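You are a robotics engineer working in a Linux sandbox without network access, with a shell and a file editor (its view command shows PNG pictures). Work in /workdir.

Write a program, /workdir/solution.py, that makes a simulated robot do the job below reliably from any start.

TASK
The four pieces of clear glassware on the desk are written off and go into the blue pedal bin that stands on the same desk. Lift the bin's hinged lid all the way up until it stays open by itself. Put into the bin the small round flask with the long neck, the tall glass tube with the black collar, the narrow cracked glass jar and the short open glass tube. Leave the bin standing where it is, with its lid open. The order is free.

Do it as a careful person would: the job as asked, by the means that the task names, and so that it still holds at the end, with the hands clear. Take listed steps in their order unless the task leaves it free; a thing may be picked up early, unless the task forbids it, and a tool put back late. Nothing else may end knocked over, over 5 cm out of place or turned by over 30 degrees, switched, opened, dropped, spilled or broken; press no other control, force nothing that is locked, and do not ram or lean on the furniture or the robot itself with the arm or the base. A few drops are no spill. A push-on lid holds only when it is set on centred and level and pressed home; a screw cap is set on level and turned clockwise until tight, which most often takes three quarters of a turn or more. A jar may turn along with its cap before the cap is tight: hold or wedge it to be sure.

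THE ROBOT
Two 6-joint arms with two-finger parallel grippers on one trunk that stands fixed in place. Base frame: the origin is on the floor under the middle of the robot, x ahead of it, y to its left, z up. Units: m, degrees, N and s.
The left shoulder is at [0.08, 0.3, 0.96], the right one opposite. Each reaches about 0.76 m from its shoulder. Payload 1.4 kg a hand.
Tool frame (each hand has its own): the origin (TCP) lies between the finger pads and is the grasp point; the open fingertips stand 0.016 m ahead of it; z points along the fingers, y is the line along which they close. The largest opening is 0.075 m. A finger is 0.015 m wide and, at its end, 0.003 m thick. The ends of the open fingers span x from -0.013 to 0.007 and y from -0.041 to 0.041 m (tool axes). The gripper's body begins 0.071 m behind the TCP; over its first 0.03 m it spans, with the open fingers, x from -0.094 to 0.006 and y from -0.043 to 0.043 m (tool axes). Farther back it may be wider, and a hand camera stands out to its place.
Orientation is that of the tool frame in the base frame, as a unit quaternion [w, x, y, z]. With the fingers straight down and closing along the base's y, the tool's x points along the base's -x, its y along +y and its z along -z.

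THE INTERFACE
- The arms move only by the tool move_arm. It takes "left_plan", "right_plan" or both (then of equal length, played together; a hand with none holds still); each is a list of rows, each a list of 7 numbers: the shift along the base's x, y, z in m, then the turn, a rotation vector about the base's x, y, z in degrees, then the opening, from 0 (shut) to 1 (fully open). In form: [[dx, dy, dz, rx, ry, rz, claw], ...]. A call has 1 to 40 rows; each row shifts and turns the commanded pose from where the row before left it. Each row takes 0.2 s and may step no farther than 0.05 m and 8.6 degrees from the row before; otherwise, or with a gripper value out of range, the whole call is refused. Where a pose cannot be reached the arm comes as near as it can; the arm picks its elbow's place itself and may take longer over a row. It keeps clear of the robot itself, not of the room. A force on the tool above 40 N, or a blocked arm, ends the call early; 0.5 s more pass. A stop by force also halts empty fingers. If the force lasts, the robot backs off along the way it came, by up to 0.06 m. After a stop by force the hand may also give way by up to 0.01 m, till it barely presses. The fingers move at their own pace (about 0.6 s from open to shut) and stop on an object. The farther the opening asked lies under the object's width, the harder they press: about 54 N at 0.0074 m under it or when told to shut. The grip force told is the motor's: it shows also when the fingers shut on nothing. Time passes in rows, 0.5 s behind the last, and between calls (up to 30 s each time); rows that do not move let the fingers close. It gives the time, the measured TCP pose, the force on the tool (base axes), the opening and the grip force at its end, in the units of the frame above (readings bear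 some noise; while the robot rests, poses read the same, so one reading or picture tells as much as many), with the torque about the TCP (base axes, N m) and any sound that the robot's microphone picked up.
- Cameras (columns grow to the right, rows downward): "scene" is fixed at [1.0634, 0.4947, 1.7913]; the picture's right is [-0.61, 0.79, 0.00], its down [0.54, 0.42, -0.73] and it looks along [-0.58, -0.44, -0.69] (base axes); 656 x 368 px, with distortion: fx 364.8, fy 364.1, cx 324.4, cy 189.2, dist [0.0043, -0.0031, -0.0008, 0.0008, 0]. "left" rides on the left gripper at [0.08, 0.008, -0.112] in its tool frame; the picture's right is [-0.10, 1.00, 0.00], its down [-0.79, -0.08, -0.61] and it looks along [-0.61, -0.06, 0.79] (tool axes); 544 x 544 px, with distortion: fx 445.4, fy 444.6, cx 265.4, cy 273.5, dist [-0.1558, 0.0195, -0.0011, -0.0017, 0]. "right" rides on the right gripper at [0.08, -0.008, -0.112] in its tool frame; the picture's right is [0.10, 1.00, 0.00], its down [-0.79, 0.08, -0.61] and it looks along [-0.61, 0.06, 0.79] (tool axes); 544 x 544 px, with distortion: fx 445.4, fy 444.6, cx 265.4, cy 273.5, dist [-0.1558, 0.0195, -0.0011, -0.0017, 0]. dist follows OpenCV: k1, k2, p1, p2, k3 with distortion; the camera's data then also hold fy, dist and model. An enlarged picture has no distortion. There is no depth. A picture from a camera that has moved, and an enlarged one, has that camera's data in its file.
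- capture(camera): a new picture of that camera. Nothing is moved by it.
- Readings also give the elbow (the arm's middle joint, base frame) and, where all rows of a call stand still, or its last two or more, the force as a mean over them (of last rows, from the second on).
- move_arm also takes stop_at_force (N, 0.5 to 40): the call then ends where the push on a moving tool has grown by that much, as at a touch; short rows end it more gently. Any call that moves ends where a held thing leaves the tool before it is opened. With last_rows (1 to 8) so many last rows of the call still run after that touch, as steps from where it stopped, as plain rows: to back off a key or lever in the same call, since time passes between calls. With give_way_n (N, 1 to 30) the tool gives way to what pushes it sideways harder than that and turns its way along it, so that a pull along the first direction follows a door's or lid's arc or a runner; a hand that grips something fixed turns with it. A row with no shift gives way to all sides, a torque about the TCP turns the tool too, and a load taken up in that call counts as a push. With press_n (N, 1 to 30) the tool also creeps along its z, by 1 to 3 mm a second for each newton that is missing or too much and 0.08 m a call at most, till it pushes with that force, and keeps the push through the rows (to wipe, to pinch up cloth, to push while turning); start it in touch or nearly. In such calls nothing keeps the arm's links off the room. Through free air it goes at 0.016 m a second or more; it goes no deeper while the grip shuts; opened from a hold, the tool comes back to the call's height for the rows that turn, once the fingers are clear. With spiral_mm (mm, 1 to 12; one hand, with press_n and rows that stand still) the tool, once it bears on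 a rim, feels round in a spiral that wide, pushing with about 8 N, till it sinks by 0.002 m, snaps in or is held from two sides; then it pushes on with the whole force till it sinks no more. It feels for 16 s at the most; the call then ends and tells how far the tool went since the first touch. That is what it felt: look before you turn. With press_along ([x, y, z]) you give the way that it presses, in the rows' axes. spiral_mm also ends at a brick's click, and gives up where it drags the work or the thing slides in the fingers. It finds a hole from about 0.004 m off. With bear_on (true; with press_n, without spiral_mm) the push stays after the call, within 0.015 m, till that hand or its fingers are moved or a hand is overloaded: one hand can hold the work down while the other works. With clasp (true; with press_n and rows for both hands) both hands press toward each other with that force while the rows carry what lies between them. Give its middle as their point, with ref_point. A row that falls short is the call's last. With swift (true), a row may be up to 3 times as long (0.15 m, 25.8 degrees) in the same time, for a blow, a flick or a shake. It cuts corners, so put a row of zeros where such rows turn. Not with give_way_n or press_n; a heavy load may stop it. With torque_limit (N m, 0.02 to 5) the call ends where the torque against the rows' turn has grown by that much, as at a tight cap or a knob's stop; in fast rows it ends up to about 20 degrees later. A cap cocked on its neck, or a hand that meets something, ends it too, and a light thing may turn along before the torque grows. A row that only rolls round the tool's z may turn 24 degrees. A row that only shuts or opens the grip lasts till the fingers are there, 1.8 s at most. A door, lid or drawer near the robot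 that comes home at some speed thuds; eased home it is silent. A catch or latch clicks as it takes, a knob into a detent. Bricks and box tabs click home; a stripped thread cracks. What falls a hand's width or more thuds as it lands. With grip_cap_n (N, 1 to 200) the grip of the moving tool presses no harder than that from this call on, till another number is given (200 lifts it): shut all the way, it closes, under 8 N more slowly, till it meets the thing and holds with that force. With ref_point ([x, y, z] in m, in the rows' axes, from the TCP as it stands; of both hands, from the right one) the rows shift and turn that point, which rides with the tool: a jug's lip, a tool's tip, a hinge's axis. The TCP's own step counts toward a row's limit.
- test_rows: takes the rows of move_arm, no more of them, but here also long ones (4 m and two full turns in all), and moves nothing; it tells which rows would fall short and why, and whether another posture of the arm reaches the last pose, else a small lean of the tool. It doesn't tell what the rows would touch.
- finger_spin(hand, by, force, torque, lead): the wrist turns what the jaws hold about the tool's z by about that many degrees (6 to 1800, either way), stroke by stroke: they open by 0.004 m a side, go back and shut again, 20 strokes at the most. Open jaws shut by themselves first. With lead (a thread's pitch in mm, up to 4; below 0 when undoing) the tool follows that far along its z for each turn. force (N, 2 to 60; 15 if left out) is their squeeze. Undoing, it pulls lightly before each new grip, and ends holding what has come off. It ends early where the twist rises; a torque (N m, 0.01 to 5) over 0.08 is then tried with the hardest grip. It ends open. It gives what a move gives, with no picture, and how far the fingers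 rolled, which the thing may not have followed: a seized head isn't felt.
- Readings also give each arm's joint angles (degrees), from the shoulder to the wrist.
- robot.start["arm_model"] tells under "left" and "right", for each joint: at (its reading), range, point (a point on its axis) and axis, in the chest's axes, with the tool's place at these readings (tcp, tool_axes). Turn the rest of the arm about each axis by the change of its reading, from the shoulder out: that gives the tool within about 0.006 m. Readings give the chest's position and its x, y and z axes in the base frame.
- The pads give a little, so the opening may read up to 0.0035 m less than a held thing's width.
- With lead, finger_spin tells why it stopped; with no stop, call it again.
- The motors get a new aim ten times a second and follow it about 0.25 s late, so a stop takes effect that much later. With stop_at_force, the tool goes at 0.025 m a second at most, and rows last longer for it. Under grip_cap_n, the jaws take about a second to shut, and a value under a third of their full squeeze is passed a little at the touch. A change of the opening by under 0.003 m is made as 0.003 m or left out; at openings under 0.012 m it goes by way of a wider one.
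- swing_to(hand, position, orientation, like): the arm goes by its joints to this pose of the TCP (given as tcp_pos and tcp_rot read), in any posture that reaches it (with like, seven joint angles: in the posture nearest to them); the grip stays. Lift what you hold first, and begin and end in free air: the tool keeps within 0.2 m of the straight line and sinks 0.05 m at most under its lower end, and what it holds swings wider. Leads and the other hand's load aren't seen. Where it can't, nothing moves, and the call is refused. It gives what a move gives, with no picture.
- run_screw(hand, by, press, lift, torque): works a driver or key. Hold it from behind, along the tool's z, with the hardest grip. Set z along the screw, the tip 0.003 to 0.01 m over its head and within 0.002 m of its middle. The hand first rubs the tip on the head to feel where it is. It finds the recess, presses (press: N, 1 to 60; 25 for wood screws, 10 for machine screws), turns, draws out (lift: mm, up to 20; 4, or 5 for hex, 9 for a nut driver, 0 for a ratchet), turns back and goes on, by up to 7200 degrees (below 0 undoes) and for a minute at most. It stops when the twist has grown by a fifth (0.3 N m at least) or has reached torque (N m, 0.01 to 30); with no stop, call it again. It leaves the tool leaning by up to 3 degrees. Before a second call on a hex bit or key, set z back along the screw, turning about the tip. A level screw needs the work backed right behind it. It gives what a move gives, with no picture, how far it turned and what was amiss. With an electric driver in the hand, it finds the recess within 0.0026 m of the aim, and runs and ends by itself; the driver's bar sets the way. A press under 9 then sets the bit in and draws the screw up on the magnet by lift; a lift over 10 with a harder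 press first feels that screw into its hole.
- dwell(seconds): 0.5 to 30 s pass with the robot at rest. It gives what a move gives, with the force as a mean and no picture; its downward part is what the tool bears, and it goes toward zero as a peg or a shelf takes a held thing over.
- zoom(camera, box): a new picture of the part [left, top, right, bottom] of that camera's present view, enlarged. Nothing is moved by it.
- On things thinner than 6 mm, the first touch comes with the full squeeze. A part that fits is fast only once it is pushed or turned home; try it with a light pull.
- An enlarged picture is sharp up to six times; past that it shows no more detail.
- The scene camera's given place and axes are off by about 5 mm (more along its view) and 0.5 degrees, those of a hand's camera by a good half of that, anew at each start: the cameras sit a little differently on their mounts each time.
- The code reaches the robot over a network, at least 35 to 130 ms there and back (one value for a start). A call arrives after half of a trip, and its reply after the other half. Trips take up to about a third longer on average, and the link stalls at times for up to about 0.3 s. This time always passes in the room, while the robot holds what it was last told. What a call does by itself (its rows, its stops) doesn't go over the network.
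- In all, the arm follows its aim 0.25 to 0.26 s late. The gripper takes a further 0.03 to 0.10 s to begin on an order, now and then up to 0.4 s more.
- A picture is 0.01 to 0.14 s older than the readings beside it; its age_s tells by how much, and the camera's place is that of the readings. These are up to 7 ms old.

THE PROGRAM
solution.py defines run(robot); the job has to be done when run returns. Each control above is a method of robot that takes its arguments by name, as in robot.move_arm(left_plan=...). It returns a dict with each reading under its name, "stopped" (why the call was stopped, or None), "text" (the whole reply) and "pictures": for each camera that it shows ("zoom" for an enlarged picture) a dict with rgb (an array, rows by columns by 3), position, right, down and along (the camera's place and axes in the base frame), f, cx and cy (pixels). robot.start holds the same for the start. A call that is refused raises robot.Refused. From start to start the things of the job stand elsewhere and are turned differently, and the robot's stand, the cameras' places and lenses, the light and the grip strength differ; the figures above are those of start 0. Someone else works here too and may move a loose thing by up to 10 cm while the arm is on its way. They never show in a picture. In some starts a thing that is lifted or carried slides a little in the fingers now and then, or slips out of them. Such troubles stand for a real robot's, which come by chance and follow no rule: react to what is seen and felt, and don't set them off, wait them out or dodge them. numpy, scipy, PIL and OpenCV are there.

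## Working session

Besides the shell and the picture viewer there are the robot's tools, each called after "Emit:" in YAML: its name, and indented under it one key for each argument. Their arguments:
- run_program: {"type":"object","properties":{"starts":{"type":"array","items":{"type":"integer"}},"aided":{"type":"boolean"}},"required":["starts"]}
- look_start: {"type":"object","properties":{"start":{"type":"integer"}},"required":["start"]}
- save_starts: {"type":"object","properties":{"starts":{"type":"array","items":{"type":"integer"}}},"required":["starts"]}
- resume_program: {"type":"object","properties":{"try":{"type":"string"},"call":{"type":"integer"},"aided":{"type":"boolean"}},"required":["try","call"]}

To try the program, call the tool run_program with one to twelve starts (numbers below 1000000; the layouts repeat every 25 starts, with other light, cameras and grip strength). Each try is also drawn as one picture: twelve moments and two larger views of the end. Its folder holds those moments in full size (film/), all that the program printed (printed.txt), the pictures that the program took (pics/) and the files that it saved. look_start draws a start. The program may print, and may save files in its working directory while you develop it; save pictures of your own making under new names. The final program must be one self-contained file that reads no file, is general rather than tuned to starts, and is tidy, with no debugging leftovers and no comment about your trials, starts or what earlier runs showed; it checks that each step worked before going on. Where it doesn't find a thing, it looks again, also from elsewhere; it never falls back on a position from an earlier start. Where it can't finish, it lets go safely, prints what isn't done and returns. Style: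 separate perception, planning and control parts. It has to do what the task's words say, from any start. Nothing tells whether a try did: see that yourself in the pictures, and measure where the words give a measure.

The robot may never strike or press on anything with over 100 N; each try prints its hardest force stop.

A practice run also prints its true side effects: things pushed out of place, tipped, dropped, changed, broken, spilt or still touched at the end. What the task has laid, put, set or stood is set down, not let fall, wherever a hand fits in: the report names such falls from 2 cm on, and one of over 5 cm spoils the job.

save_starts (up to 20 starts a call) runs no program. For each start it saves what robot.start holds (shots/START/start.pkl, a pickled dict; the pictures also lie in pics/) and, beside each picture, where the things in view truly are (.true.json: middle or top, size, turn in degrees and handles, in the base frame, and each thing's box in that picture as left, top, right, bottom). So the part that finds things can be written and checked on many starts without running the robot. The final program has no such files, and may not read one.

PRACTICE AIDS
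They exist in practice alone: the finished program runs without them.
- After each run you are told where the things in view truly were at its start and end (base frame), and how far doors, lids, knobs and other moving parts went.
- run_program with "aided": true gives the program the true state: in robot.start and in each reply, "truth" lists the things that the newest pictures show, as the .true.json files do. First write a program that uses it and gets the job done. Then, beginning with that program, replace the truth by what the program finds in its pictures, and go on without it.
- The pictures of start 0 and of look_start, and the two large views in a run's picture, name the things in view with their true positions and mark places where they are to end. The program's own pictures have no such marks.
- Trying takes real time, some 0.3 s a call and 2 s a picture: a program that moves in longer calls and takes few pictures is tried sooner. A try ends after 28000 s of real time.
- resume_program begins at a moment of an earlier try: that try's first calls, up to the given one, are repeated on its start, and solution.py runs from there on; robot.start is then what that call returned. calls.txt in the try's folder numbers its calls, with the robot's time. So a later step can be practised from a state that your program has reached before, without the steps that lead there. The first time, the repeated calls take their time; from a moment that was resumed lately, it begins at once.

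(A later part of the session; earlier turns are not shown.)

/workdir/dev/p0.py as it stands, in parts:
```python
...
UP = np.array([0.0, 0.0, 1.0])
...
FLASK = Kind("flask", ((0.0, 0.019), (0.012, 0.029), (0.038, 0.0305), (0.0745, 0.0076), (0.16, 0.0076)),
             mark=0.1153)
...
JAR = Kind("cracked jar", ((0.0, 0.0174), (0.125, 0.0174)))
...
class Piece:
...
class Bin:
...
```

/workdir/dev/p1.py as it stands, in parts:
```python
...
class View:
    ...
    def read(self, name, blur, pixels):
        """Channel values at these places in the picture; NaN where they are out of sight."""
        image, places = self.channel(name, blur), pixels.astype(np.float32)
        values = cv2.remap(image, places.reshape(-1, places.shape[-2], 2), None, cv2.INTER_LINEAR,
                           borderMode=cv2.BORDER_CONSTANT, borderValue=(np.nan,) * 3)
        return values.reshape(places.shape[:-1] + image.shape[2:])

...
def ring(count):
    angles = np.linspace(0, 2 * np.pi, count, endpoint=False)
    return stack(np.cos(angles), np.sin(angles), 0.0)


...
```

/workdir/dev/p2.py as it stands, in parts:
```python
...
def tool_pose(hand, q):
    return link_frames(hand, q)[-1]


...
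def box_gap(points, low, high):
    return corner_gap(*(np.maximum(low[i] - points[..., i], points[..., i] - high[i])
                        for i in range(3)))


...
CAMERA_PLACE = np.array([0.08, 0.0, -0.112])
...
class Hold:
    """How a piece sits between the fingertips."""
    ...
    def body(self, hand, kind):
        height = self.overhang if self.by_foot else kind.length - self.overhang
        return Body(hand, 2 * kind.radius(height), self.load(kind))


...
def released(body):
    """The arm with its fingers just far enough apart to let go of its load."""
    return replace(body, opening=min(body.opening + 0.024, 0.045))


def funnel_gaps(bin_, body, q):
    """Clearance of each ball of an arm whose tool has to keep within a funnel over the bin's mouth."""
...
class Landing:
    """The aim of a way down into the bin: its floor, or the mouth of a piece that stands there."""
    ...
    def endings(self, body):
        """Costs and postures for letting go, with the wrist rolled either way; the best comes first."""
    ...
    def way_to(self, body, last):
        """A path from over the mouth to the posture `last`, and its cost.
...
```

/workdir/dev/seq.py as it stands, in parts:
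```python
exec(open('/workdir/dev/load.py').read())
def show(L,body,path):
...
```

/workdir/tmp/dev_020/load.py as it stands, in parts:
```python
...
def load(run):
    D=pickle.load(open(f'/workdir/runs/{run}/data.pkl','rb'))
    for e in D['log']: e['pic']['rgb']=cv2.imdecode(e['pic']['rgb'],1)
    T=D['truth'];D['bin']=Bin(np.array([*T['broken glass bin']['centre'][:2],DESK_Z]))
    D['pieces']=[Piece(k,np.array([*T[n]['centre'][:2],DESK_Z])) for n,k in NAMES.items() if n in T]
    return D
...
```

View /tmp/m.png

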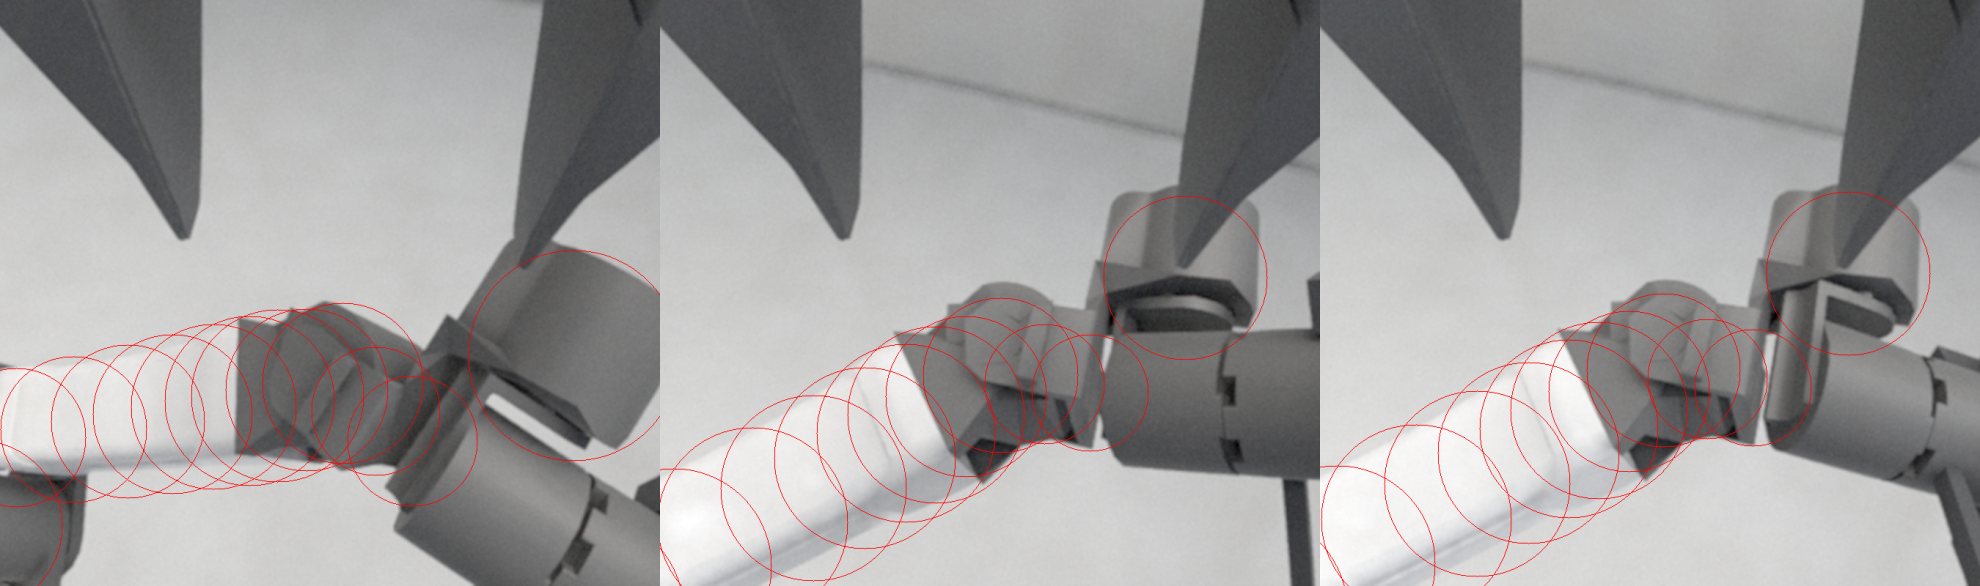

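```bash
cd /workdir && cat > dev/t.py <<'EOF'
exec(open('/workdir/dev/load.py').read())
A=Rotation.from_matrix(np.array([[-.10,1,0],[-.79,-.08,-.61],[-.61,-.06,.79]]).T).as_matrix()
def cubegap(h,q,foot,back=.010):
    tcp,R=tool_pose(h,q);P=np.vstack([(foot+.345*UP+r*ring(1440)-tcp)@R for r in (.114,.118,.122)]);l=(P-[.08,.008,-.112])@A+[0,0,back];return box_gap(l,[-.01]*3,[.01]*3).min()*1e3
for run,foot,calls in (('033_start3',[.590,.013,.731],(187,188,194,195,203,204,267,268)),('033_start10',[.639,.052,.731],(198,199))):
    M=pickle.load(open(f'/workdir/runs/{run}/moves.pkl','rb'))
    for m in M:
        if m['call'] in calls: print(m['call'],'gap %.1f %.1f'%tuple(cubegap(m['hand'],m['joints'],np.array(foot),b) for b in (.008,.012)),'goal gap %.1f'%cubegap(m['hand'],m['goal'],np.array(foot)),'miss',((tool_pose('left',m['joints'])[0]-tool_pose('left',m['goal'])[0])*1e3).round())
b=Bin(np.array([.639,.052,.731]),0,94);b=replace(b,contents=(Piece(JAR,b.floor+[.03,-.041,0]),));body=Hold(52,.011).body('left',FLASK);L=Landing(b)
for c,last in L.endings(body):
    cost,path=L.way_to(body,last);t,R=tool_pose('left',path);z=(t+R@CAMERA_PLACE)[:,2]-1.076;G=funnel_gaps(b,released(body),path)
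    print('%.0f %.0f'%(c,cost),last.round());print((z*1e3).round().astype(int)[15:]);print((G.min(1)*1e3).round().astype(int)[15:]);print(G.argmin(1)[15:])
EOF
OPENBLAS_NUM_THREADS=1 python3 dev/t.py
```

```text
187 gap 3.3 0.0 goal gap 5.9 miss [-6. -4.  7.]
188 gap 5.6 2.8 goal gap 17.8 miss [-8. -1. 49.]
194 gap 0.8 -0.3 goal gap 3.0 miss [-4. -3.  3.]
195 gap -0.3 -3.4 goal gap 56.3 miss [-11.  -3.  86.]
203 gap 2.8 -0.6 goal gap 5.2 miss [-6. -2.  7.]
204 gap 1.5 -1.9 goal gap 35.7 miss [-9. -2. 64.]
267 gap 5.6 3.9 goal gap 6.2 miss [-7. -4. 12.]
268 gap 0.9 -2.2 goal gap 16.8 miss [-10.  -3.  38.]
198 gap -0.6 -1.5 goal gap -0.8 miss [-1.  1. -2.]
199 gap 7.4 3.6 goal gap 67.8 miss [ -6.  -3. 109.]
50 1164 [-23.  67.  24.  41. -25. -31.]
[  39   32   31   30   29   28   25   23   20   18  -14  -45  -77 -109  -97  -86  -74  -63  -71  -79  -87  -95  -99 -103 -107 -111 -117 -123 -130 -136]
[12 10  9  8  7  5  5  4  2  0 -3  2  5  4  4  3  2  1  1  2  2  3  3  4  4  5  5  5  5  3]
[43 43 43 43 43 43 43 43 43 44 43 44 43 43 43 43 43 43 43 43 43 43 43 43 43 43 43 43 43 55]
172 582 [-22.  66.  24.  45.  39.  36.]
[  61   58   54   50   46   42   37   32   26   21   17   13   10    7   -2  -10  -18  -25  -38  -51  -64  -76  -88  -99 -111 -122 -126 -130 -133 -137]
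[ 4  4  4  4  3  3  4  5  6  3  2  2  4  4  4  3  2  2  1 -2 -4 -2 -3 -2 -2 -1 -1  0  0  1]
[43 43 43 43 43 43 43 43 43 43 43 43 43 44 43 43 43 43 45 44 44 45 45 45 45 45 45 45 45 45]
```

```bash
cd /workdir; wc -l dev/p*.py; cat mk; cat dev/p0*.py
```

```text
   190 dev/p0.py
   533 dev/p1.py
   148 dev/p1b.py
   761 dev/p2.py
   218 dev/p3.py
   342 dev/p4.py
  2192 total
#!/bin/bash
cd /workdir; cat dev/p0.py dev/p1.py dev/p1b.py dev/p2.py dev/p3.py dev/p4.py > solution.py; [ "$1" = x ] && cat dev/x.py >> solution.py; python3 -c "import ast;ast.parse(open('solution.py').read())"; wc -l solution.py
"""Open the pedal bin's lid and put the four pieces of glassware into the bin.

The file has four parts: shared models, perception, planning and control.
Lengths are in metres and angles in degrees, in the robot's base frame.
"""
from collections import namedtuple
from contextlib import suppress
from dataclasses import dataclass, field, replace
from itertools import permutations

import cv2
import numpy as np
from scipy.spatial.transform import Rotation, Slerp

# ----------------------------------------------------------------------------
# Shared models
# ----------------------------------------------------------------------------

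HANDS = ("left", "right")
UP = np.array([0.0, 0.0, 1.0])
DESK_Z = 0.73
MAX_OPENING = 0.075

# The bin in its own frame: origin under its middle, hinge towards +y.
BIN_RADIUS = 0.125
BODY_RADIUS = 0.122
PLINTH_TOP = 0.025
BAND_FOOT = 0.336
MOUTH_RADIUS = 0.114
RIM_RADIUS = 0.12
BIN_HEIGHT = 0.345
BIN_FLOOR = 0.023
HINGE = np.array([0.0, 0.125, 0.349])
LID_RADIUS = 0.126
LID_RINGS = ((0.126, 0.0), (0.124, 0.008), (0.10, 0.02), (0.06, 0.028))     # radius, height
LID_STOP = 94.0
TAB_END = 0.273             # from the hinge to the free edge of the lid's tab

RNG = np.random.default_rng(0)


class Failed(Exception):
    """A step did not work; the message says which."""


class Slipped(Failed):
    """A piece has left the fingers."""

    def __init__(self, piece):
        super().__init__(f"the {piece.kind.name} has slipped out")
        self.piece = piece


@dataclass(frozen=True)
class Kind:
    """A piece of glassware as a solid of revolution."""
    name: str
    profile: tuple          # (height, radius) from the foot to the mouth
    collar: tuple = ()      # heights between which it is black
    mark: float = None      # height of a thin dark line round it

    @property
    def length(self):
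        return self.profile[-1][0]

    @property
    def rims(self):
        """Height and radius of the thick rings at the foot and the mouth."""
        return (0.002, self.radius(0.0) - 0.0014), (self.length - 0.001, self.radius(self.length) - 0.0009)

    def radius(self, height):
        return np.interp(height, *zip(*self.profile))

    def slope(self, height):
        return (self.radius(height + 0.002) - self.radius(height - 0.002)) / 0.004


FLASK = Kind("flask", ((0.0, 0.019), (0.012, 0.029), (0.038, 0.0305), (0.0745, 0.0076), (0.16, 0.0076)),
             mark=0.1153)
TALL_TUBE = Kind("tall tube with the collar", ((0.0, 0.0155), (0.17, 0.0155)), collar=(0.14, 0.165))
JAR = Kind("cracked jar", ((0.0, 0.0174), (0.125, 0.0174)))
SHORT_TUBE = Kind("short tube", ((0.0, 0.0174), (0.11, 0.0174)))
KINDS = (FLASK, TALL_TUBE, JAR, SHORT_TUBE)


@dataclass(frozen=True, eq=False)
class Piece:
    kind: Kind
    foot: np.ndarray
    axis: np.ndarray = field(default_factory=UP.copy)

    def at(self, height):
        return self.foot + np.multiply.outer(height, self.axis)

    @property
    def middle(self):
        return self.at(self.kind.length / 2)

    @property
    def mouth(self):
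        return self.at(self.kind.length)

    @property
    def upright(self):
        return self.axis[2] > 0.7

    def moved(self, shift, turn=np.eye(3)):
        return replace(self, foot=turn @ self.foot + shift, axis=turn @ self.axis)

    def spheres(self):
        """Centres and radii of balls that fill the piece."""
        ends = self.kind.radius([0.0, self.kind.length]) / 2
        heights = np.linspace(ends[0], self.kind.length - ends[1], 9)
        return self.at(heights), self.kind.radius(heights) + 0.001


@dataclass(frozen=True, eq=False)
class Bin:
    foot: np.ndarray
    heading: float = 0.0
    lid: float = 0.0
    contents: tuple = ()    # the pieces in it

    @property
    def floor(self):
        return self.foot + BIN_FLOOR * UP

    def covers(self, points):
        return norm((points - self.foot)[..., :2]) < MOUTH_RADIUS

    def to_base(self, local):
        return self.foot + apply(turn_about(2, self.heading), local)

    def to_local(self, points):
        return (points - self.foot) @ turn_about(2, self.heading)


def lid_to_bin(points, angle):
    """Lid frame (origin on the hinge, as the bin's when shut) to bin frame."""
    return HINGE + apply(turn_about(0, -np.asarray(angle)), points)


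def norm(vectors):
    return np.sqrt(np.einsum("...i,...i", vectors, vectors))


def unit(vectors):
    return vectors / np.maximum(norm(vectors), 1e-9)[..., None]


def apply(turns, vectors):
    return np.einsum("...ij,...j->...i", turns, vectors)


def stack(*parts):
    return np.stack(np.broadcast_arrays(*parts), axis=-1)


def turn_about(axis, angle):
    """Rotation matrices about the coordinate axis 0, 1 or 2."""
    angle = np.radians(angle)
    i, j = (axis + 1) % 3, (axis + 2) % 3
    turns = np.zeros(np.shape(angle) + (3, 3))
    turns[..., axis, axis] = 1.0
    turns[..., i, i] = turns[..., j, j] = np.cos(angle)
    turns[..., j, i] = np.sin(angle)
    turns[..., i, j] = -np.sin(angle)
    return turns


def minimise(cost, mean, spread, size=160, rounds=14, first=None):
    """Evolution strategy for a cost that takes a batch of parameter rows."""
    mean = np.array(mean, float)
    covariance = np.diag(np.square(spread).astype(float))
    weights = np.log(size // 6 + 0.5) - np.log(np.arange(1, size // 6 + 1))
    weights /= weights.sum()
    best, lowest = mean, np.inf
    for count in [first or size] + [size] * (rounds - 1):
        root = np.linalg.cholesky(covariance + 1e-14 * np.eye(len(mean)))
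        trials = mean + RNG.standard_normal((count, len(mean))) @ root.T
        trials[0] = best
        costs = np.concatenate([cost(trials[i:i + 400]) for i in range(0, count, 400)])
        order = np.argsort(costs)[:len(weights)]
        best, lowest = trials[order[0]], costs[order[0]]
        mean = weights @ trials[order]
        offsets = trials[order] - mean
        covariance = 0.35 * covariance + 0.85 * (offsets.T * weights) @ offsets
    return best, lowest
```

```bash
cd /workdir; cat dev/p2*.py
```

```text
# ----------------------------------------------------------------------------
# Planning: kinematics and collision model
# ----------------------------------------------------------------------------

UPPER_ARM, FOREARM, WRIST_LINK = 0.264, 0.2523, 0.074
SHOULDER_OFFSET = 0.02
ELBOW_BEND = 13.8
WRIST_TO_TCP = np.array([0.044, 0.0, 0.1663])
FINGERTIP = np.array([-0.002, 0.0, 0.008])
# Working ranges, kept inside the joints' ends and away from singular postures.
JOINT_LOW = np.array([-85.0, -60.0, 23.0, -84.0, -75.0, -115.0])
JOINT_HIGH = np.array([85.0, 100.0, 160.0, 84.0, 75.0, 115.0])
BENT_ELBOW = 46.0           # from here on the arm is well away from being straight
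PARKED = np.array([0.0, -28.0, 118.0, 55.0, 0.0, 0.0])

# Balls (x, y, z, radius) along the edges of each part, in that part's frame.
# A finger's y counts from its pad.
FINGER_BALLS = np.array(
    [(0.001, -0.001, 0.011, 0.005), (-0.006, -0.001, 0.010, 0.005),
     (0.001, 0.001, -0.008, 0.005), (-0.018, 0.001, -0.011, 0.005),
     (0.001, 0.006, -0.027, 0.005), (-0.036, 0.007, -0.031, 0.005),
     (0.000, 0.014, -0.046, 0.006), (-0.058, 0.014, -0.049, 0.006)]
    + [(x, 0.021, -0.064, 0.006) for x in (0.0, -0.029, -0.059, -0.088)])
PALM_BALLS = np.array(
    [(x, y, -0.086, 0.012) for x in (-0.004, -0.031, -0.057, -0.084) for y in (-0.033, 0.033)]
    + [(-0.004, 0.0, -0.086, 0.012), (-0.084, 0.0, -0.086, 0.012), (-0.082, 0.0, -0.112, 0.014)]
    + [(-0.044, 0.0, z, 0.03) for z in (-0.115, -0.135, -0.155, -0.175)]
    + [(x, 0.0, -0.124 + x / 14, 0.008) for x in (0.005, 0.025, 0.045, 0.063)]
    + [(0.085, 0.0, -0.118, 0.017)])
WRIST_BALLS = np.array([(0, 0, 0, 0.034), (0, 0, 0.02, 0.026), (0, 0, 0.04, 0.025),
                        (-0.062, 0, 0.074, 0.038)])
FOREARM_BALLS = np.array([(-0.05 * (1 - z / FOREARM), 0, z, min(0.038, 0.082 - z / 5))
                          for z in (0.04, 0.09, 0.13, 0.16, 0.185, 0.205, 0.22, 0.235)]
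                         + [(0, 0, 0, 0.045)])
TIP_BALLS = 8               # the first balls of a hand: the ends of both fingers
CAMERA_BALL = 2 * len(FINGER_BALLS) + len(PALM_BALLS) - 1


def other_hand(hand):
    return HANDS[1 - HANDS.index(hand)]


def arm_base(hand):
    return np.array([0.06, 0.3 if hand == "left" else -0.3, 0.96])


def attitude(yaw, pitch, roll=0.0):
    """Tool axes: fingers towards `yaw`, `pitch` below level, rolled about themselves."""
    return turn_about(2, yaw) @ turn_about(1, 90.0 + np.asarray(pitch)) @ turn_about(2, roll)


def bearing(hand, point):
    offset = point - arm_base(hand)
    return np.degrees(np.arctan2(offset[..., 1], offset[..., 0]))


def link_frames(hand, q):
    """Origins and axes of the upper arm, forearm, wrist link and tool."""
    swing = turn_about(2, q[..., 0])
    upper = swing @ turn_about(1, q[..., 1])
    fore = swing @ turn_about(1, q[..., 1] + q[..., 2] - ELBOW_BEND)
    link = swing @ turn_about(1, q[..., 1] + q[..., 2] + q[..., 3])
    tool = link @ turn_about(0, q[..., 4]) @ turn_about(2, q[..., 5])
    shoulder = arm_base(hand) + SHOULDER_OFFSET * swing[..., 0]
    elbow = shoulder + UPPER_ARM * upper[..., 2]
    wrist = elbow + FOREARM * fore[..., 2]
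    tcp = wrist + WRIST_LINK * link[..., 2] + tool @ WRIST_TO_TCP
    return (shoulder, upper), (elbow, fore), (wrist, link), (tcp, tool)


def tool_pose(hand, q):
    return link_frames(hand, q)[-1]


def joints_for(hand, tcp, axes):
    """Joint angles for tool poses; a pose too far away gives an elbow beyond its range."""
    centre = tcp - axes @ WRIST_TO_TCP - arm_base(hand)
    swing = np.degrees(np.arctan2(centre[..., 1], centre[..., 0]))
    rest = turn_about(2, -swing) @ axes
    lean = np.arctan2(rest[..., 0, 2], rest[..., 2, 2]) % (2 * np.pi)
    side = np.arcsin(np.clip(-rest[..., 1, 2], -1, 1))
    roll = np.arctan2(rest[..., 1, 0], rest[..., 1, 1])
    out = np.hypot(centre[..., 0], centre[..., 1]) - SHOULDER_OFFSET - WRIST_LINK * np.sin(lean)
    up = centre[..., 2] - WRIST_LINK * np.cos(lean)
    cosine = (out ** 2 + up ** 2 - UPPER_ARM ** 2 - FOREARM ** 2) / (2 * UPPER_ARM * FOREARM)
    bend = np.arccos(np.clip(cosine, -1, 1)) - np.maximum(cosine - 1, 0)
    shoulder = np.arctan2(out, up) - np.arctan2(FOREARM * np.sin(bend),
                                                UPPER_ARM + FOREARM * np.cos(bend))
    elbow = bend + np.radians(ELBOW_BEND)
    return stack(swing, *np.degrees(np.broadcast_arrays(
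        shoulder, elbow, lean - shoulder - elbow, side, roll)))


def overreach(q, spare=0.0):
    """Degrees by which postures lie outside the working ranges less `spare`."""
    return np.maximum(np.maximum(JOINT_LOW + spare - q, q - JOINT_HIGH + spare), 0).sum(-1)


@dataclass(frozen=True, eq=False)
class Body:
    """An arm with its finger opening and the piece that it holds (in the tool frame)."""
    hand: str
    opening: float = MAX_OPENING
    load: Piece = None

    def tool_balls(self):
        fingers = np.repeat(FINGER_BALLS, 2, axis=0)
        fingers[:, 1] = (fingers[:, 1] + self.opening / 2) * np.resize([1, -1], len(fingers))
        parts = [fingers, PALM_BALLS]
        if self.load is not None:
            parts.append(np.column_stack(self.load.spheres()))
        return np.vstack(parts)

    def balls(self, q):
        """Centres (..., n, 3) and radii (n) of the balls that cover it; the tool's come first."""
        _, elbow, wrist, tool = link_frames(self.hand, q)
        groups = (tool, self.tool_balls()), (wrist, WRIST_BALLS), (elbow, FOREARM_BALLS)
        centres = [origin[..., None, :] + balls[:, :3] @ np.swapaxes(axes, -1, -2)
                   for (origin, axes), balls in groups]
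        return np.concatenate(centres, -2), np.concatenate([b[:, 3] for _, b in groups])


def corner_gap(*excesses):
    """Signed distance to a convex solid, from the distances beyond each of its faces."""
    outside = np.sqrt(sum(np.maximum(e, 0) ** 2 for e in excesses))
    return outside + np.minimum(np.maximum.reduce(np.broadcast_arrays(*excesses)), 0)


def box_gap(points, low, high):
    return corner_gap(*(np.maximum(low[i] - points[..., i], points[..., i] - high[i])
                        for i in range(3)))


def rod_gap(points, start, end, radius):
    line = end - start
    offset = points - start
    share = np.clip(np.einsum("...i,...i", offset, line) / norm(line) ** 2, 0, 1)
    return norm(offset - share[..., None] * line) - radius


def piece_gap(points, piece):
    offset = points - piece.foot
    height = offset @ piece.axis
    out = np.sqrt(np.maximum(norm(offset) ** 2 - height ** 2, 0))
    length = piece.kind.length
    gap = corner_gap(out - piece.kind.radius(length), np.abs(height - length / 2) - length / 2)
    belly, radius = max(piece.kind.profile, key=lambda ring: ring[1])
    return np.minimum(gap, np.hypot(out, height - belly) - radius - 0.002) if belly else gap


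def bin_gap(points, bin_):
    """Distance to the bin's wall, hinge and pedal."""
    local = bin_.to_local(points)
    out = np.hypot(local[..., 0], local[..., 1])
    wall = corner_gap(np.maximum(out - BIN_RADIUS, MOUTH_RADIUS - out), local[..., 2] - BIN_HEIGHT)
    hinge = box_gap(local, (-0.045, 0.112, 0.31), (0.045, 0.135, 0.365))
    pedal = box_gap(local, (-0.043, -0.178, 0.0), (0.043, -0.12, 0.048))
    return np.minimum(wall, np.minimum(hinge, pedal))


def lid_gap(points, bin_, angle):
    """Distance to the lid with its tab; `angle` broadcasts against the points."""
    x, y, z = np.moveaxis(bin_.to_local(points) - HINGE, -1, 0)
    sine, cosine = np.sin(np.radians(angle)), np.cos(np.radians(angle))
    along, above = z * sine - y * cosine, z * cosine + y * sine
    out = np.hypot(x, along - LID_RADIUS)
    disc = corner_gap(out - LID_RADIUS, np.abs(above - 0.006) - 0.009)
    dome = corner_gap(out - 0.1, np.abs(above - 0.018) - 0.018)
    tab = corner_gap(np.abs(x) - 0.04, np.abs(along - TAB_END + 0.02) - 0.02,
                     np.abs(above - 0.003) - 0.005)
    return np.minimum(disc, np.minimum(dome, tab))


@dataclass(frozen=True, eq=False)
class World:
    """What an arm has to keep clear of."""
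    bin: Bin
    pieces: tuple
    idle_arm: tuple         # (start, end, radius) rods
    unseen: float = 0.0     # height of what may stand anywhere on the desk

    @property
    def desk(self):
        return self.bin.foot[2]

    def without(self, kind):
        return replace(self, pieces=tuple(p for p in self.pieces if p.kind is not kind))

    def desk_gap(self, points):
        return corner_gap(0.42 - points[..., 0], points[..., 2] - self.desk - self.unseen)

    def fixed_gap(self, points):
        """Distance to the robot's trunk, its idle arm and the bounds of the workplace."""
        x, y, z = np.moveaxis(points, -1, 0)
        sides = [0.0] + [piece.middle[1] for piece in self.pieces]
        gaps = [corner_gap(x - 0.14, z - 0.895), np.hypot(x, y) - 0.035, 0.89 - x,
                max(0.5, max(sides) + 0.25) - y, y - min(-0.7, min(sides) - 0.25)]
        return np.minimum.reduce(gaps + [rod_gap(points, *rod) for rod in self.idle_arm])

    def things_gap(self, points):
        return np.minimum.reduce([bin_gap(points, self.bin), self.fixed_gap(points)]
                                 + [piece_gap(points, piece) for piece in self.pieces])

    def gap(self, points):
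        return np.minimum.reduce([self.things_gap(points), self.desk_gap(points),
                                  lid_gap(points, self.bin, self.bin.lid)])


def arm_rods(body, q):
    """Coarse rods (start, end, radius) round an arm, without its load."""
    (shoulder, _), (elbow, fore), (wrist, link), (tcp, axes) = link_frames(body.hand, q)
    rods = [(shoulder, elbow, 0.055), (elbow + fore @ [-0.04, 0.0, 0.0], wrist, 0.055),
            (wrist, wrist + link @ [-0.05, 0.0, 0.074], 0.045)]
    for start, end, radius in (((0.0, 0.0, 0.0), (-0.035, 0.0, -0.055), body.opening / 2 + 0.014),
                               ((-0.07, 0.0, -0.085), (-0.018, 0.0, -0.085), 0.048),
                               ((-0.044, 0.0, -0.11), (-0.044, 0.0, -0.19), 0.04),
                               ((0.0, 0.0, -0.124), (0.085, 0.0, -0.118), 0.02)):
        rods.append((tcp + axes @ start, tcp + axes @ end, radius))
    return tuple(rods)


def self_gap(body, q, centres, radii):
    """Distance from the tool and its load to the arm's own foot and upper arm."""
    (shoulder, _), (elbow, _), _, _ = link_frames(body.hand, q)
    count = len(body.tool_balls())
    gaps = rod_gap(centres[..., :count, :], shoulder[..., None, :], elbow[..., None, :], 0.045)
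    return (gaps - radii[:count]).min(-1)


def clearance(world, body, q):
    centres, radii = body.balls(q)
    return np.minimum((world.gap(centres) - radii).min(-1), self_gap(body, q, centres, radii))


def lack(value, wanted):
    """Squared shortfall, in centimetres."""
    return (100 * np.maximum(wanted - value, 0)) ** 2


# ----------------------------------------------------------------------------
# Planning: free moves, views and the lid's arc
# ----------------------------------------------------------------------------

ROOMY, TIGHT = 0.05, 0.02   # wanted and least clearance of a free move
CAMERA_PLACE = np.array([0.08, 0.0, -0.112])
CAMERA_DIP = 20.0           # from the fingers to the clear part of the picture


def plan_path(world, body, start, goal):
    """A smooth joint path that keeps clear, and keeps a load over the desk where it can."""
    ends = clearance(world, body, np.array([start, goal]))
    least = min(TIGHT, ends.min() - 0.004)
    allowed = overreach(np.array([start, goal])).max() + 2.0

    def paths(bends, count):
        t = np.linspace(0, 1, count)[:, None]
        waves = np.sin(np.pi * t * [1, 2, 3])
        return start + t * (goal - start) + waves @ bends.reshape(-1, 3, 6)

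    def cost(bends):
        q = paths(bends, 22)
        tcp, axes = tool_pose(body.hand, q)
        steps = norm(np.diff(tcp, axis=1)) + 0.002 * norm(np.diff(q, axis=1))
        from_start = np.pad(np.cumsum(steps, axis=1), ((0, 0), (1, 0)))
        wanted = np.minimum(ROOMY, np.minimum(ends[0] + 0.3 * from_start,
                                              ends[1] + 0.3 * (from_start[:, -1:] - from_start)))
        stretch = np.maximum(min(start[2], goal[2], BENT_ELBOW) - q[..., 2], 0)
        trouble = lack(clearance(world, body, q), wanted) + 0.3 * (overreach(q) + stretch) ** 2
        if body.load is not None:
            load_x = (tcp + axes @ body.load.middle)[..., 0]
            trouble += 0.03 * lack(load_x, min(load_x[0, 0], load_x[0, -1]))
        return 60 * (steps ** 2).sum(1) + 2 * trouble.mean(1) + trouble.max(1)

    found = []
    for scale in (0.5, 1.0, 1.5):
        spread = scale * np.outer([1.0, 0.4, 0.2], [15, 20, 25, 25, 15, 10]).ravel()
        bends, value = minimise(cost, np.zeros(18), spread, size=72, rounds=16, first=200)
        path = paths(bends, 120)[0]
        gap = clearance(world, body, path).min()
        if gap >= least and overreach(path).max() <= allowed:
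            found.append((value, path))
            if gap >= min(0.8 * ROOMY, ends.min() - 0.004):
                break
    if not found:
        raise Failed(f"no clear path for the {body.hand} arm")
    return min(found, key=lambda pair: pair[0])[1]


def plan_view(world, body, target, distance, yaw, dip, roll=0.0):
    """A posture whose hand camera has `target` in clear view, from about this direction."""
    def postures(p):
        sight = attitude(p[:, 0], p[:, 1], p[:, 3])
        axes = sight @ turn_about(1, CAMERA_DIP)
        camera = target - p[:, 2:3] * sight[..., 2]
        return joints_for(body.hand, camera - axes @ CAMERA_PLACE, axes), camera

    def cost(p):
        q, camera = postures(p)
        line = np.linspace(camera, target, 9, axis=1)[:, :6]
        hidden = np.minimum(bin_gap(line, world.bin), lid_gap(line, world.bin, world.bin.lid))
        return (lack(clearance(world, body, q), ROOMY + 0.015) + overreach(q, 8) ** 2
                + lack(hidden.min(1), 0.03) + (np.square((p - wish) / tolerance)).sum(1))

    wish, tolerance = np.array([yaw, dip, distance, roll]), np.array([20, 12, 0.04, 15])
    best, _ = minimise(cost, wish, tolerance, first=400)
    q = postures(best[None])[0][0]
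    if overreach(q) > 0 or clearance(world, body, q) < 0.035:
        raise Failed(f"no place from which the {body.hand} hand can look")
    return q


def plan_peek(world, body):
    """A posture whose hand camera stands over the open bin and looks at its floor."""
    def cost(q):
        tcp, axes = tool_pose(body.hand, q)
        line = world.bin.floor - tcp - axes @ CAMERA_PLACE
        sight = apply(np.swapaxes(axes @ turn_about(1, -CAMERA_DIP - 2), -1, -2), unit(line))
        return (lack(clearance(world, body, q), 0.04) + overreach(q, 3) ** 2
                + lack(MOUTH_RADIUS - norm(line[:, :2]), 0.03) / 2 + lack(line[:, 2], -0.5)
                + np.square((sight - UP) / [0.05, 0.16, 0.1]).sum(1))

    seeds = [[bearing(body.hand, world.bin.foot), 35, 45, 70, 0, roll] for roll in (-100, 100)]
< truncated lines 323-453 >
...:
    hand: str
    hold: Hold
    axes: np.ndarray
    cost: float

    def pose(self, piece, back=0.0):
        """The tool's pose for the piece as last seen, drawn `back` along the fingers."""
        load = self.hold.load(piece.kind)
        axes = Rotation.from_rotvec(np.cross(self.axes @ load.axis, piece.axis)).as_matrix() @ self.axes
        return piece.middle - axes @ load.middle - back * axes[:, 2], axes


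def best_approach(world, hand, piece, load):
    """Axes and cost of the best tool pose round a piece that sits as `load`; None if there is none."""
    others, body = world.without(piece.kind), Body(hand)
    tcp, axes = grasp_pose(load, piece.middle, piece.axis, np.arange(0, 360, 4))
    way = [tcp - share * STAND_OFF * axes[..., 2] for share in (0.0, 0.5, 1.0)] + [tcp + LIFT * UP]
    q = joints_for(hand, np.stack(way, 1), axes[:, None])
    reached = overreach(q, 3).max(1) == 0
    if not reached.any():
        return None
    q, axes = q[reached], axes[reached]
    centres, radii = body.balls(q)
    desk = others.desk_gap(centres) - radii + 0.005
    desk[..., :2 * len(FINGER_BALLS)] += 0.01
    rest = np.minimum(others.things_gap(centres), lid_gap(centres, world.bin, world.bin.lid)) - radii
    own = (piece_gap(centres, piece) - radii)[..., 2 * len(FINGER_BALLS):]
    gaps = np.minimum(np.minimum(desk, rest).min((1, 2)), own.min((1, 2)) + 0.015)
    costs = lack(gaps, 0.04) + overreach(q, 14).max(1) ** 2 / 40 + np.square(q[:, 0, 4:] / 70).sum(1)
    best = costs.argmin()
    return (axes[best], costs[best]) if gaps[best] > 0.012 else None


def plan_grasp(world, hand, piece, hold):
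    """The best way to take a piece off the desk in this hold; None if there is none."""
    approach = best_approach(world, hand, piece, hold.load(piece.kind))
    return approach and Grasp(hand, hold, *approach)


def plan_placing(world, body, spot):
    """The tool pose that stands the load on this spot; None if there is none."""
    approach = best_approach(world, body.hand, spot, body.load)
    return approach and (spot.middle - approach[0] @ body.load.middle, approach[0])


def refine_path(residuals, knots, stiffness, between=4):
    """Damped Gauss-Newton for a smooth joint path whose postures each have their own residuals."""
    count = len(knots)
    marks = np.linspace(0, count - 1, between * (count - 1) + 1)
    blend = np.maximum(1 - np.abs(marks[:, None] - np.arange(count)), 0)
    steps = np.kron(np.diff(np.eye(count), axis=0), np.diag(stiffness))
    smooth = steps.T @ steps

    def total(knots):
        return np.square(residuals(blend @ knots)).sum() + knots.ravel() @ smooth @ knots.ravel()

    damping, cost = 0.05, total(knots)
    for _ in range(60):
        values = residuals(blend @ knots + np.vstack([np.zeros(6), 0.01 * np.eye(6)])[:, None])
        slopes = np.einsum("mk,imr->kimr", blend, (values[1:] - values[0]) / 0.01).reshape(knots.size, -1)
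        normal, gradient = smooth + slopes @ slopes.T, slopes @ values[0].ravel() + smooth @ knots.ravel()
        for _ in range(8):
            trial = knots - np.linalg.solve(normal + damping * np.eye(knots.size), gradient).reshape(-1, 6)
            if (value := total(trial)) < cost:
                break
            damping *= 4
        else:
            break
        knots, cost, gain, damping = trial, value, cost - value, damping / 3
        if gain < 1e-4 * cost:
            break
    return blend @ knots


def released(body):
    """The arm with its fingers just far enough apart to let go of its load."""
    return replace(body, opening=min(body.opening + 0.024, 0.045))


def funnel_gaps(bin_, body, q):
    """Clearance of each ball of an arm whose tool has to keep within a funnel over the bin's mouth."""
    centres, radii = body.balls(q)
    local = bin_.to_local(centres)
    out, over = np.hypot(local[..., 0], local[..., 1]), local[..., 2] - BIN_HEIGHT
    inside, flare = MOUTH_RADIUS - out, np.maximum(over, 0)
    inside[..., CAMERA_BALL] -= RIM_SPARE * np.exp(-np.square(over[..., CAMERA_BALL] / 0.025))
    funnel = np.where(inside > 0, np.hypot(inside, flare), flare + FLARE * inside)
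    wall = corner_gap(np.maximum(out - BIN_RADIUS, inside), over)
    pedal_lever = box_gap(local, (-0.012, -MOUTH_RADIUS, 0.0), (0.012, -0.06, BIN_FLOOR + 0.006))
    gaps = [np.where(np.arange(len(radii)) < len(body.tool_balls()), funnel, wall),
            lid_gap(centres, bin_, bin_.lid) - 0.01, pedal_lever]
    return np.minimum.reduce(gaps + [piece_gap(centres, piece) - 0.008 for piece in bin_.contents]) - radii


def load_axis(body, q):
    return tool_pose(body.hand, q)[1] @ body.load.axis


def lowest_point(body, q):
    """The middle of the load's lower end, and the height of its lowest point."""
    tcp, axes = tool_pose(body.hand, q)
    middle, axis, kind = tcp + axes @ body.load.middle, axes @ body.load.axis, body.load.kind
    end = middle - np.sign(axis[..., 2:]) * axis * kind.length / 2
    return end, end[..., 2] - kind.radius(0.0) * np.hypot(axis[..., 0], axis[..., 1])


def beyond(value, limit, softness):
    return np.logaddexp(0, (value - limit) / softness)


def hindrances(bin_, body, q):
    """Residuals that grow as an arm nears the bin, what is in it, or its joints' ends."""
    gaps = funnel_gaps(bin_, body, q)
    squeeze = beyond(-gaps, -WANTED_GAP, 0.004) + 2 * beyond(-gaps, -LEAST_GAP, 0.0008)
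    play = gaps[..., CAMERA_BALL, None] + gaps[..., :CAMERA_BALL].min(-1, keepdims=True)
    limits = np.maximum(JOINT_LOW + 1.5 - q, 0) + np.maximum(q - JOINT_HIGH + 1.5, 0)
    stretch = beyond(-q[..., 2:3], -28.0, 4.0)
    return np.concatenate([squeeze, 4 * beyond(-play, -LEAST_PLAY, 0.0012), 3 * limits, stretch], -1)


@dataclass(frozen=True, eq=False)
class Landing:
    """The aim of a way down into the bin: its floor, or the mouth of a piece that stands there."""
    bin: Bin
    support: Piece = None

    @property
    def level(self):
        return (self.support.mouth if self.support else self.bin.floor)[2]

    def fall(self, body, q):
        return lowest_point(body, q)[1] - self.level

    def hindrances(self, body, q):
        contents = tuple(piece for piece in self.bin.contents if piece is not self.support)
        return hindrances(replace(self.bin, contents=contents), released(body), q)

    def misses(self, body, q):
        """Residuals for letting go in these postures."""
        kind, lean = body.load.kind, load_axis(body, q)[..., :2]
        if self.support:
            misses = [(lowest_point(body, q)[0] - self.support.mouth) / 0.001, lean / 0.01]
        else:
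            fall, tipping = self.fall(body, q), norm(lean) * kind.length / 2 / kind.radius(0.0)
            misses = [stack((fall + 0.006) / 0.007 + 1.5 * beyond(fall, SHORT_FALL, 0.0025), 3 * tipping ** 2)]
        return np.concatenate([self.hindrances(body, q), *misses], -1)

    def allows(self, body, q):
        """Whether the load may be let go in this posture."""
        if self.support:
            return np.square(self.misses(body, q)).sum() < 40
        return self.fall(body, q) < LONGEST_FALL and self.hindrances(body, q).max() < 9

    def stop_level(self, planned):
        """How far down the load is taken: until it bears, where the plan ends near enough for that."""
        if self.support:
            return self.level - 0.012
        return self.level - 0.004 if planned < self.level + 0.012 else planned + 0.002

    def takes(self, fall):
        """Whether a load that has come to rest this high over the landing may be let go."""
        return abs(fall) < 0.01 if self.support else fall < LONGEST_FALL + 0.002

    def endings(self, body):
        """Costs and postures for letting go, with the wrist rolled either way; the best comes first."""
        def cost(q):
            return np.square(self.misses(body, q)).sum(-1)

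        found = []
        for roll in (-50, 50):
            seed = [bearing(body.hand, self.bin.foot), 60, 37, 60, 0, roll]
            seed, _ = minimise(cost, seed, [4, 4, 6, 8, 18, 20], size=72, rounds=12, first=800)
            q = refine_path(lambda q: self.misses(body, q), seed[None], np.zeros(6))[0]
            found.append((cost(q), q))
        return sorted(found, key=lambda pair: pair[0])

    def way_to(self, body, last):
        """A path from over the mouth to the posture `last`, and its cost.

        The hand's camera stands out most, so the postures are spaced evenly by its height.
        """
        top, share = self.bin.foot[2] + BIN_HEIGHT + 0.035, np.linspace(0, 1, 45)
        site, bottom = lowest_point(body, last)

        def camera_height(q):
            tcp, axes = tool_pose(body.hand, q)
            return (tcp + axes @ CAMERA_PLACE)[..., 2]

        def over_mouth(q):
            miss = (lowest_point(body, q)[1] - top) / 0.005
            return np.concatenate([self.hindrances(body, q), miss[..., None], (q - seed) / 25], -1)

        def residuals(q):
            end, level = lowest_point(body, q)
            plumb = np.interp(level - bottom, [0.03, 0.07, 0.13, STANDING_HEIGHT], [150, 35, 25, 0])
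            spacing = np.where(share > 0, (camera_height(q) - heights) / 0.006, (level - top) / 0.003)
            return np.concatenate([self.hindrances(body, q), plumb[..., None] * (end - site)[..., :2],
                                   spacing[..., None], 15 * (share[:, None] == 1) * (q - last)], -1)

        seed = np.array([bearing(body.hand, self.bin.foot), 25, 40, 65, 0, last[5]])
        first = refine_path(over_mouth, seed[None], np.zeros(6))[0]
        heights = np.interp(share ** 0.8, [0, 1], camera_height(np.array([first, last])))
        path = refine_path(residuals, np.linspace(first, last, 12), [0.4, 0.22, 0.16, 0.2, 0.2, 0.16])
        worst = np.square(self.hindrances(body, np.linspace(path[:-1], path[1:], 3))).sum(-1).max()
        return worst + np.square(self.misses(body, path[-1])).sum(), path

    def descents(self, body):
        """The paths after which the load may be let go; the best comes first."""
        ways = sorted((self.way_to(body, last) for _, last in self.endings(body)), key=lambda pair: pair[0])
        return [path for _, path in ways if self.allows(body, path[-1])]


def landings(bin_):
    """The bin's floor, and then the wide mouths that stand open in it, from the lowest."""
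    supports = [piece for piece in bin_.contents if piece.axis[2] > 0.995 and piece.kind is not FLASK
                and all(other.foot[2] < piece.middle[2] for other in bin_.contents)]
    return [Landing(bin_, support) for support in [None, *sorted(supports, key=lambda piece: piece.kind.length)]]


def plan_descent(bin_, body, attempt):
    """The first landing that the load gets to, with a path down to it; attempts differ where they can."""
    for landing in landings(bin_):
        paths = landing.descents(body)
        if paths:
            return landing, paths[attempt % len(paths)]
    raise Failed(f"the {body.load.kind.name} would stay too high over the bin's floor")


def holds_for(piece):
    """The holds worth trying, each with a cost for how little of the piece it covers or shows."""
    ends = (False,) if piece.upright or piece.kind is FLASK else (False, True)
    return {Hold(slant, overhang, by_foot): cost + (slant > 70)
            for slant in (44.0, 52.0, 62.0, 75.0) for by_foot in ends
            for overhang, cost in ((0.001, 16.0), (0.007, 4.0), (0.018, 1.5), (0.032, 0.0))}


def free_spots(world, piece):
    """Places on the piece's side of the bin where it could stand, each with a cost."""
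    foot, others = world.bin.foot, world.without(piece.kind)
    side = np.sign(piece.middle[1] - foot[1])
    for x in (-0.1, -0.08, -0.055, -0.03):
        for y in np.arange(0.2, 0.36, 0.025):
            spot = Piece(piece.kind, foot + [x, side * y, 0.0])
            room = others.things_gap(spot.middle)
            if room > 0.06:
                yield spot, lack(room, 0.1) / 4 + lack(x, -0.06) / 16


@dataclass(frozen=True, eq=False)
class Route:
    kind: Kind
    grasp: Grasp
    cost: float
    spot: Piece = None      # where the piece is first stood, to be taken anew from there


def delivering_hands(bin_):
    spans = {hand: norm((bin_.foot - arm_base(hand))[:2]) for hand in HANDS}
    return [hand for hand in HANDS if spans[hand] <= max(LONGEST_SPAN, min(spans.values()))]


def staged_routes(worlds, piece, grasps, hand, hold, cost):
    """The best route, if any, by a spot from which `hand` can take the piece in this hold."""
    spots = [(spot, extra + regrasp.cost) for spot, extra in free_spots(worlds[hand], piece)
             if (regrasp := plan_grasp(worlds[hand], hand, spot, hold))]
    for spot, extra in sorted(spots, key=lambda pair: pair[1])[:4]:
        for grasp in grasps:
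            put = plan_grasp(worlds[grasp.hand], grasp.hand, spot, grasp.hold)
            if put and not grasp.hold.by_foot:
                return [Route(piece.kind, grasp, cost + extra + grasp.cost + put.cost, spot)]
    return []


def plan_route(worlds, piece, landing):
    """The cheapest route for a piece, its cost counted from that of the best conceivable one."""
    kind, holds, endings = piece.kind, holds_for(piece), {}
    for hand in delivering_hands(landing.bin):
        for hold, hold_cost in holds.items():
            body = hold.body(hand, kind)
            cost, q = landing.endings(body)[0]
            if landing.allows(body, q):
                endings[hand, hold] = hold_cost + cost / 2
    endings = {key: cost - min(endings.values()) for key, cost in endings.items()}
    grasps = [plan_grasp(worlds[hand], hand, piece, hold) for hand in HANDS for hold in holds]
    grasps = sorted(filter(None, grasps), key=lambda grasp: grasp.cost + holds[grasp.hold])
    routes = [Route(kind, grasp, grasp.cost + endings[grasp.hand, grasp.hold])
              for grasp in grasps if (grasp.hand, grasp.hold) in endings]
    for (hand, hold), ending in sorted(endings.items(), key=lambda item: item[1]):
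        if not hold.by_foot and all(ending + STAGING_COST < route.cost for route in routes):
            routes += staged_routes(worlds, piece, grasps, hand, hold, ending + STAGING_COST)
    return min(routes, key=lambda route: route.cost, default=None)


def next_route(worlds):
    """The route to take next; None if no piece can be set down in the bin.

    The short pieces go first, to the sites where the hand gets deepest. One that would stay too
    high over the floor even there goes last, on to a piece that stands in the bin.
    """
    for landing in landings(worlds["left"].bin):
        routes = []
        for piece in sorted(worlds["left"].pieces, key=lambda piece: piece.kind.length):
            routes += filter(None, [plan_route(worlds, piece, landing)])
            if routes and routes[-1].cost < FAIR_COST:
                break
        if routes:
            return min(routes, key=lambda route: route.cost)
    return None
```

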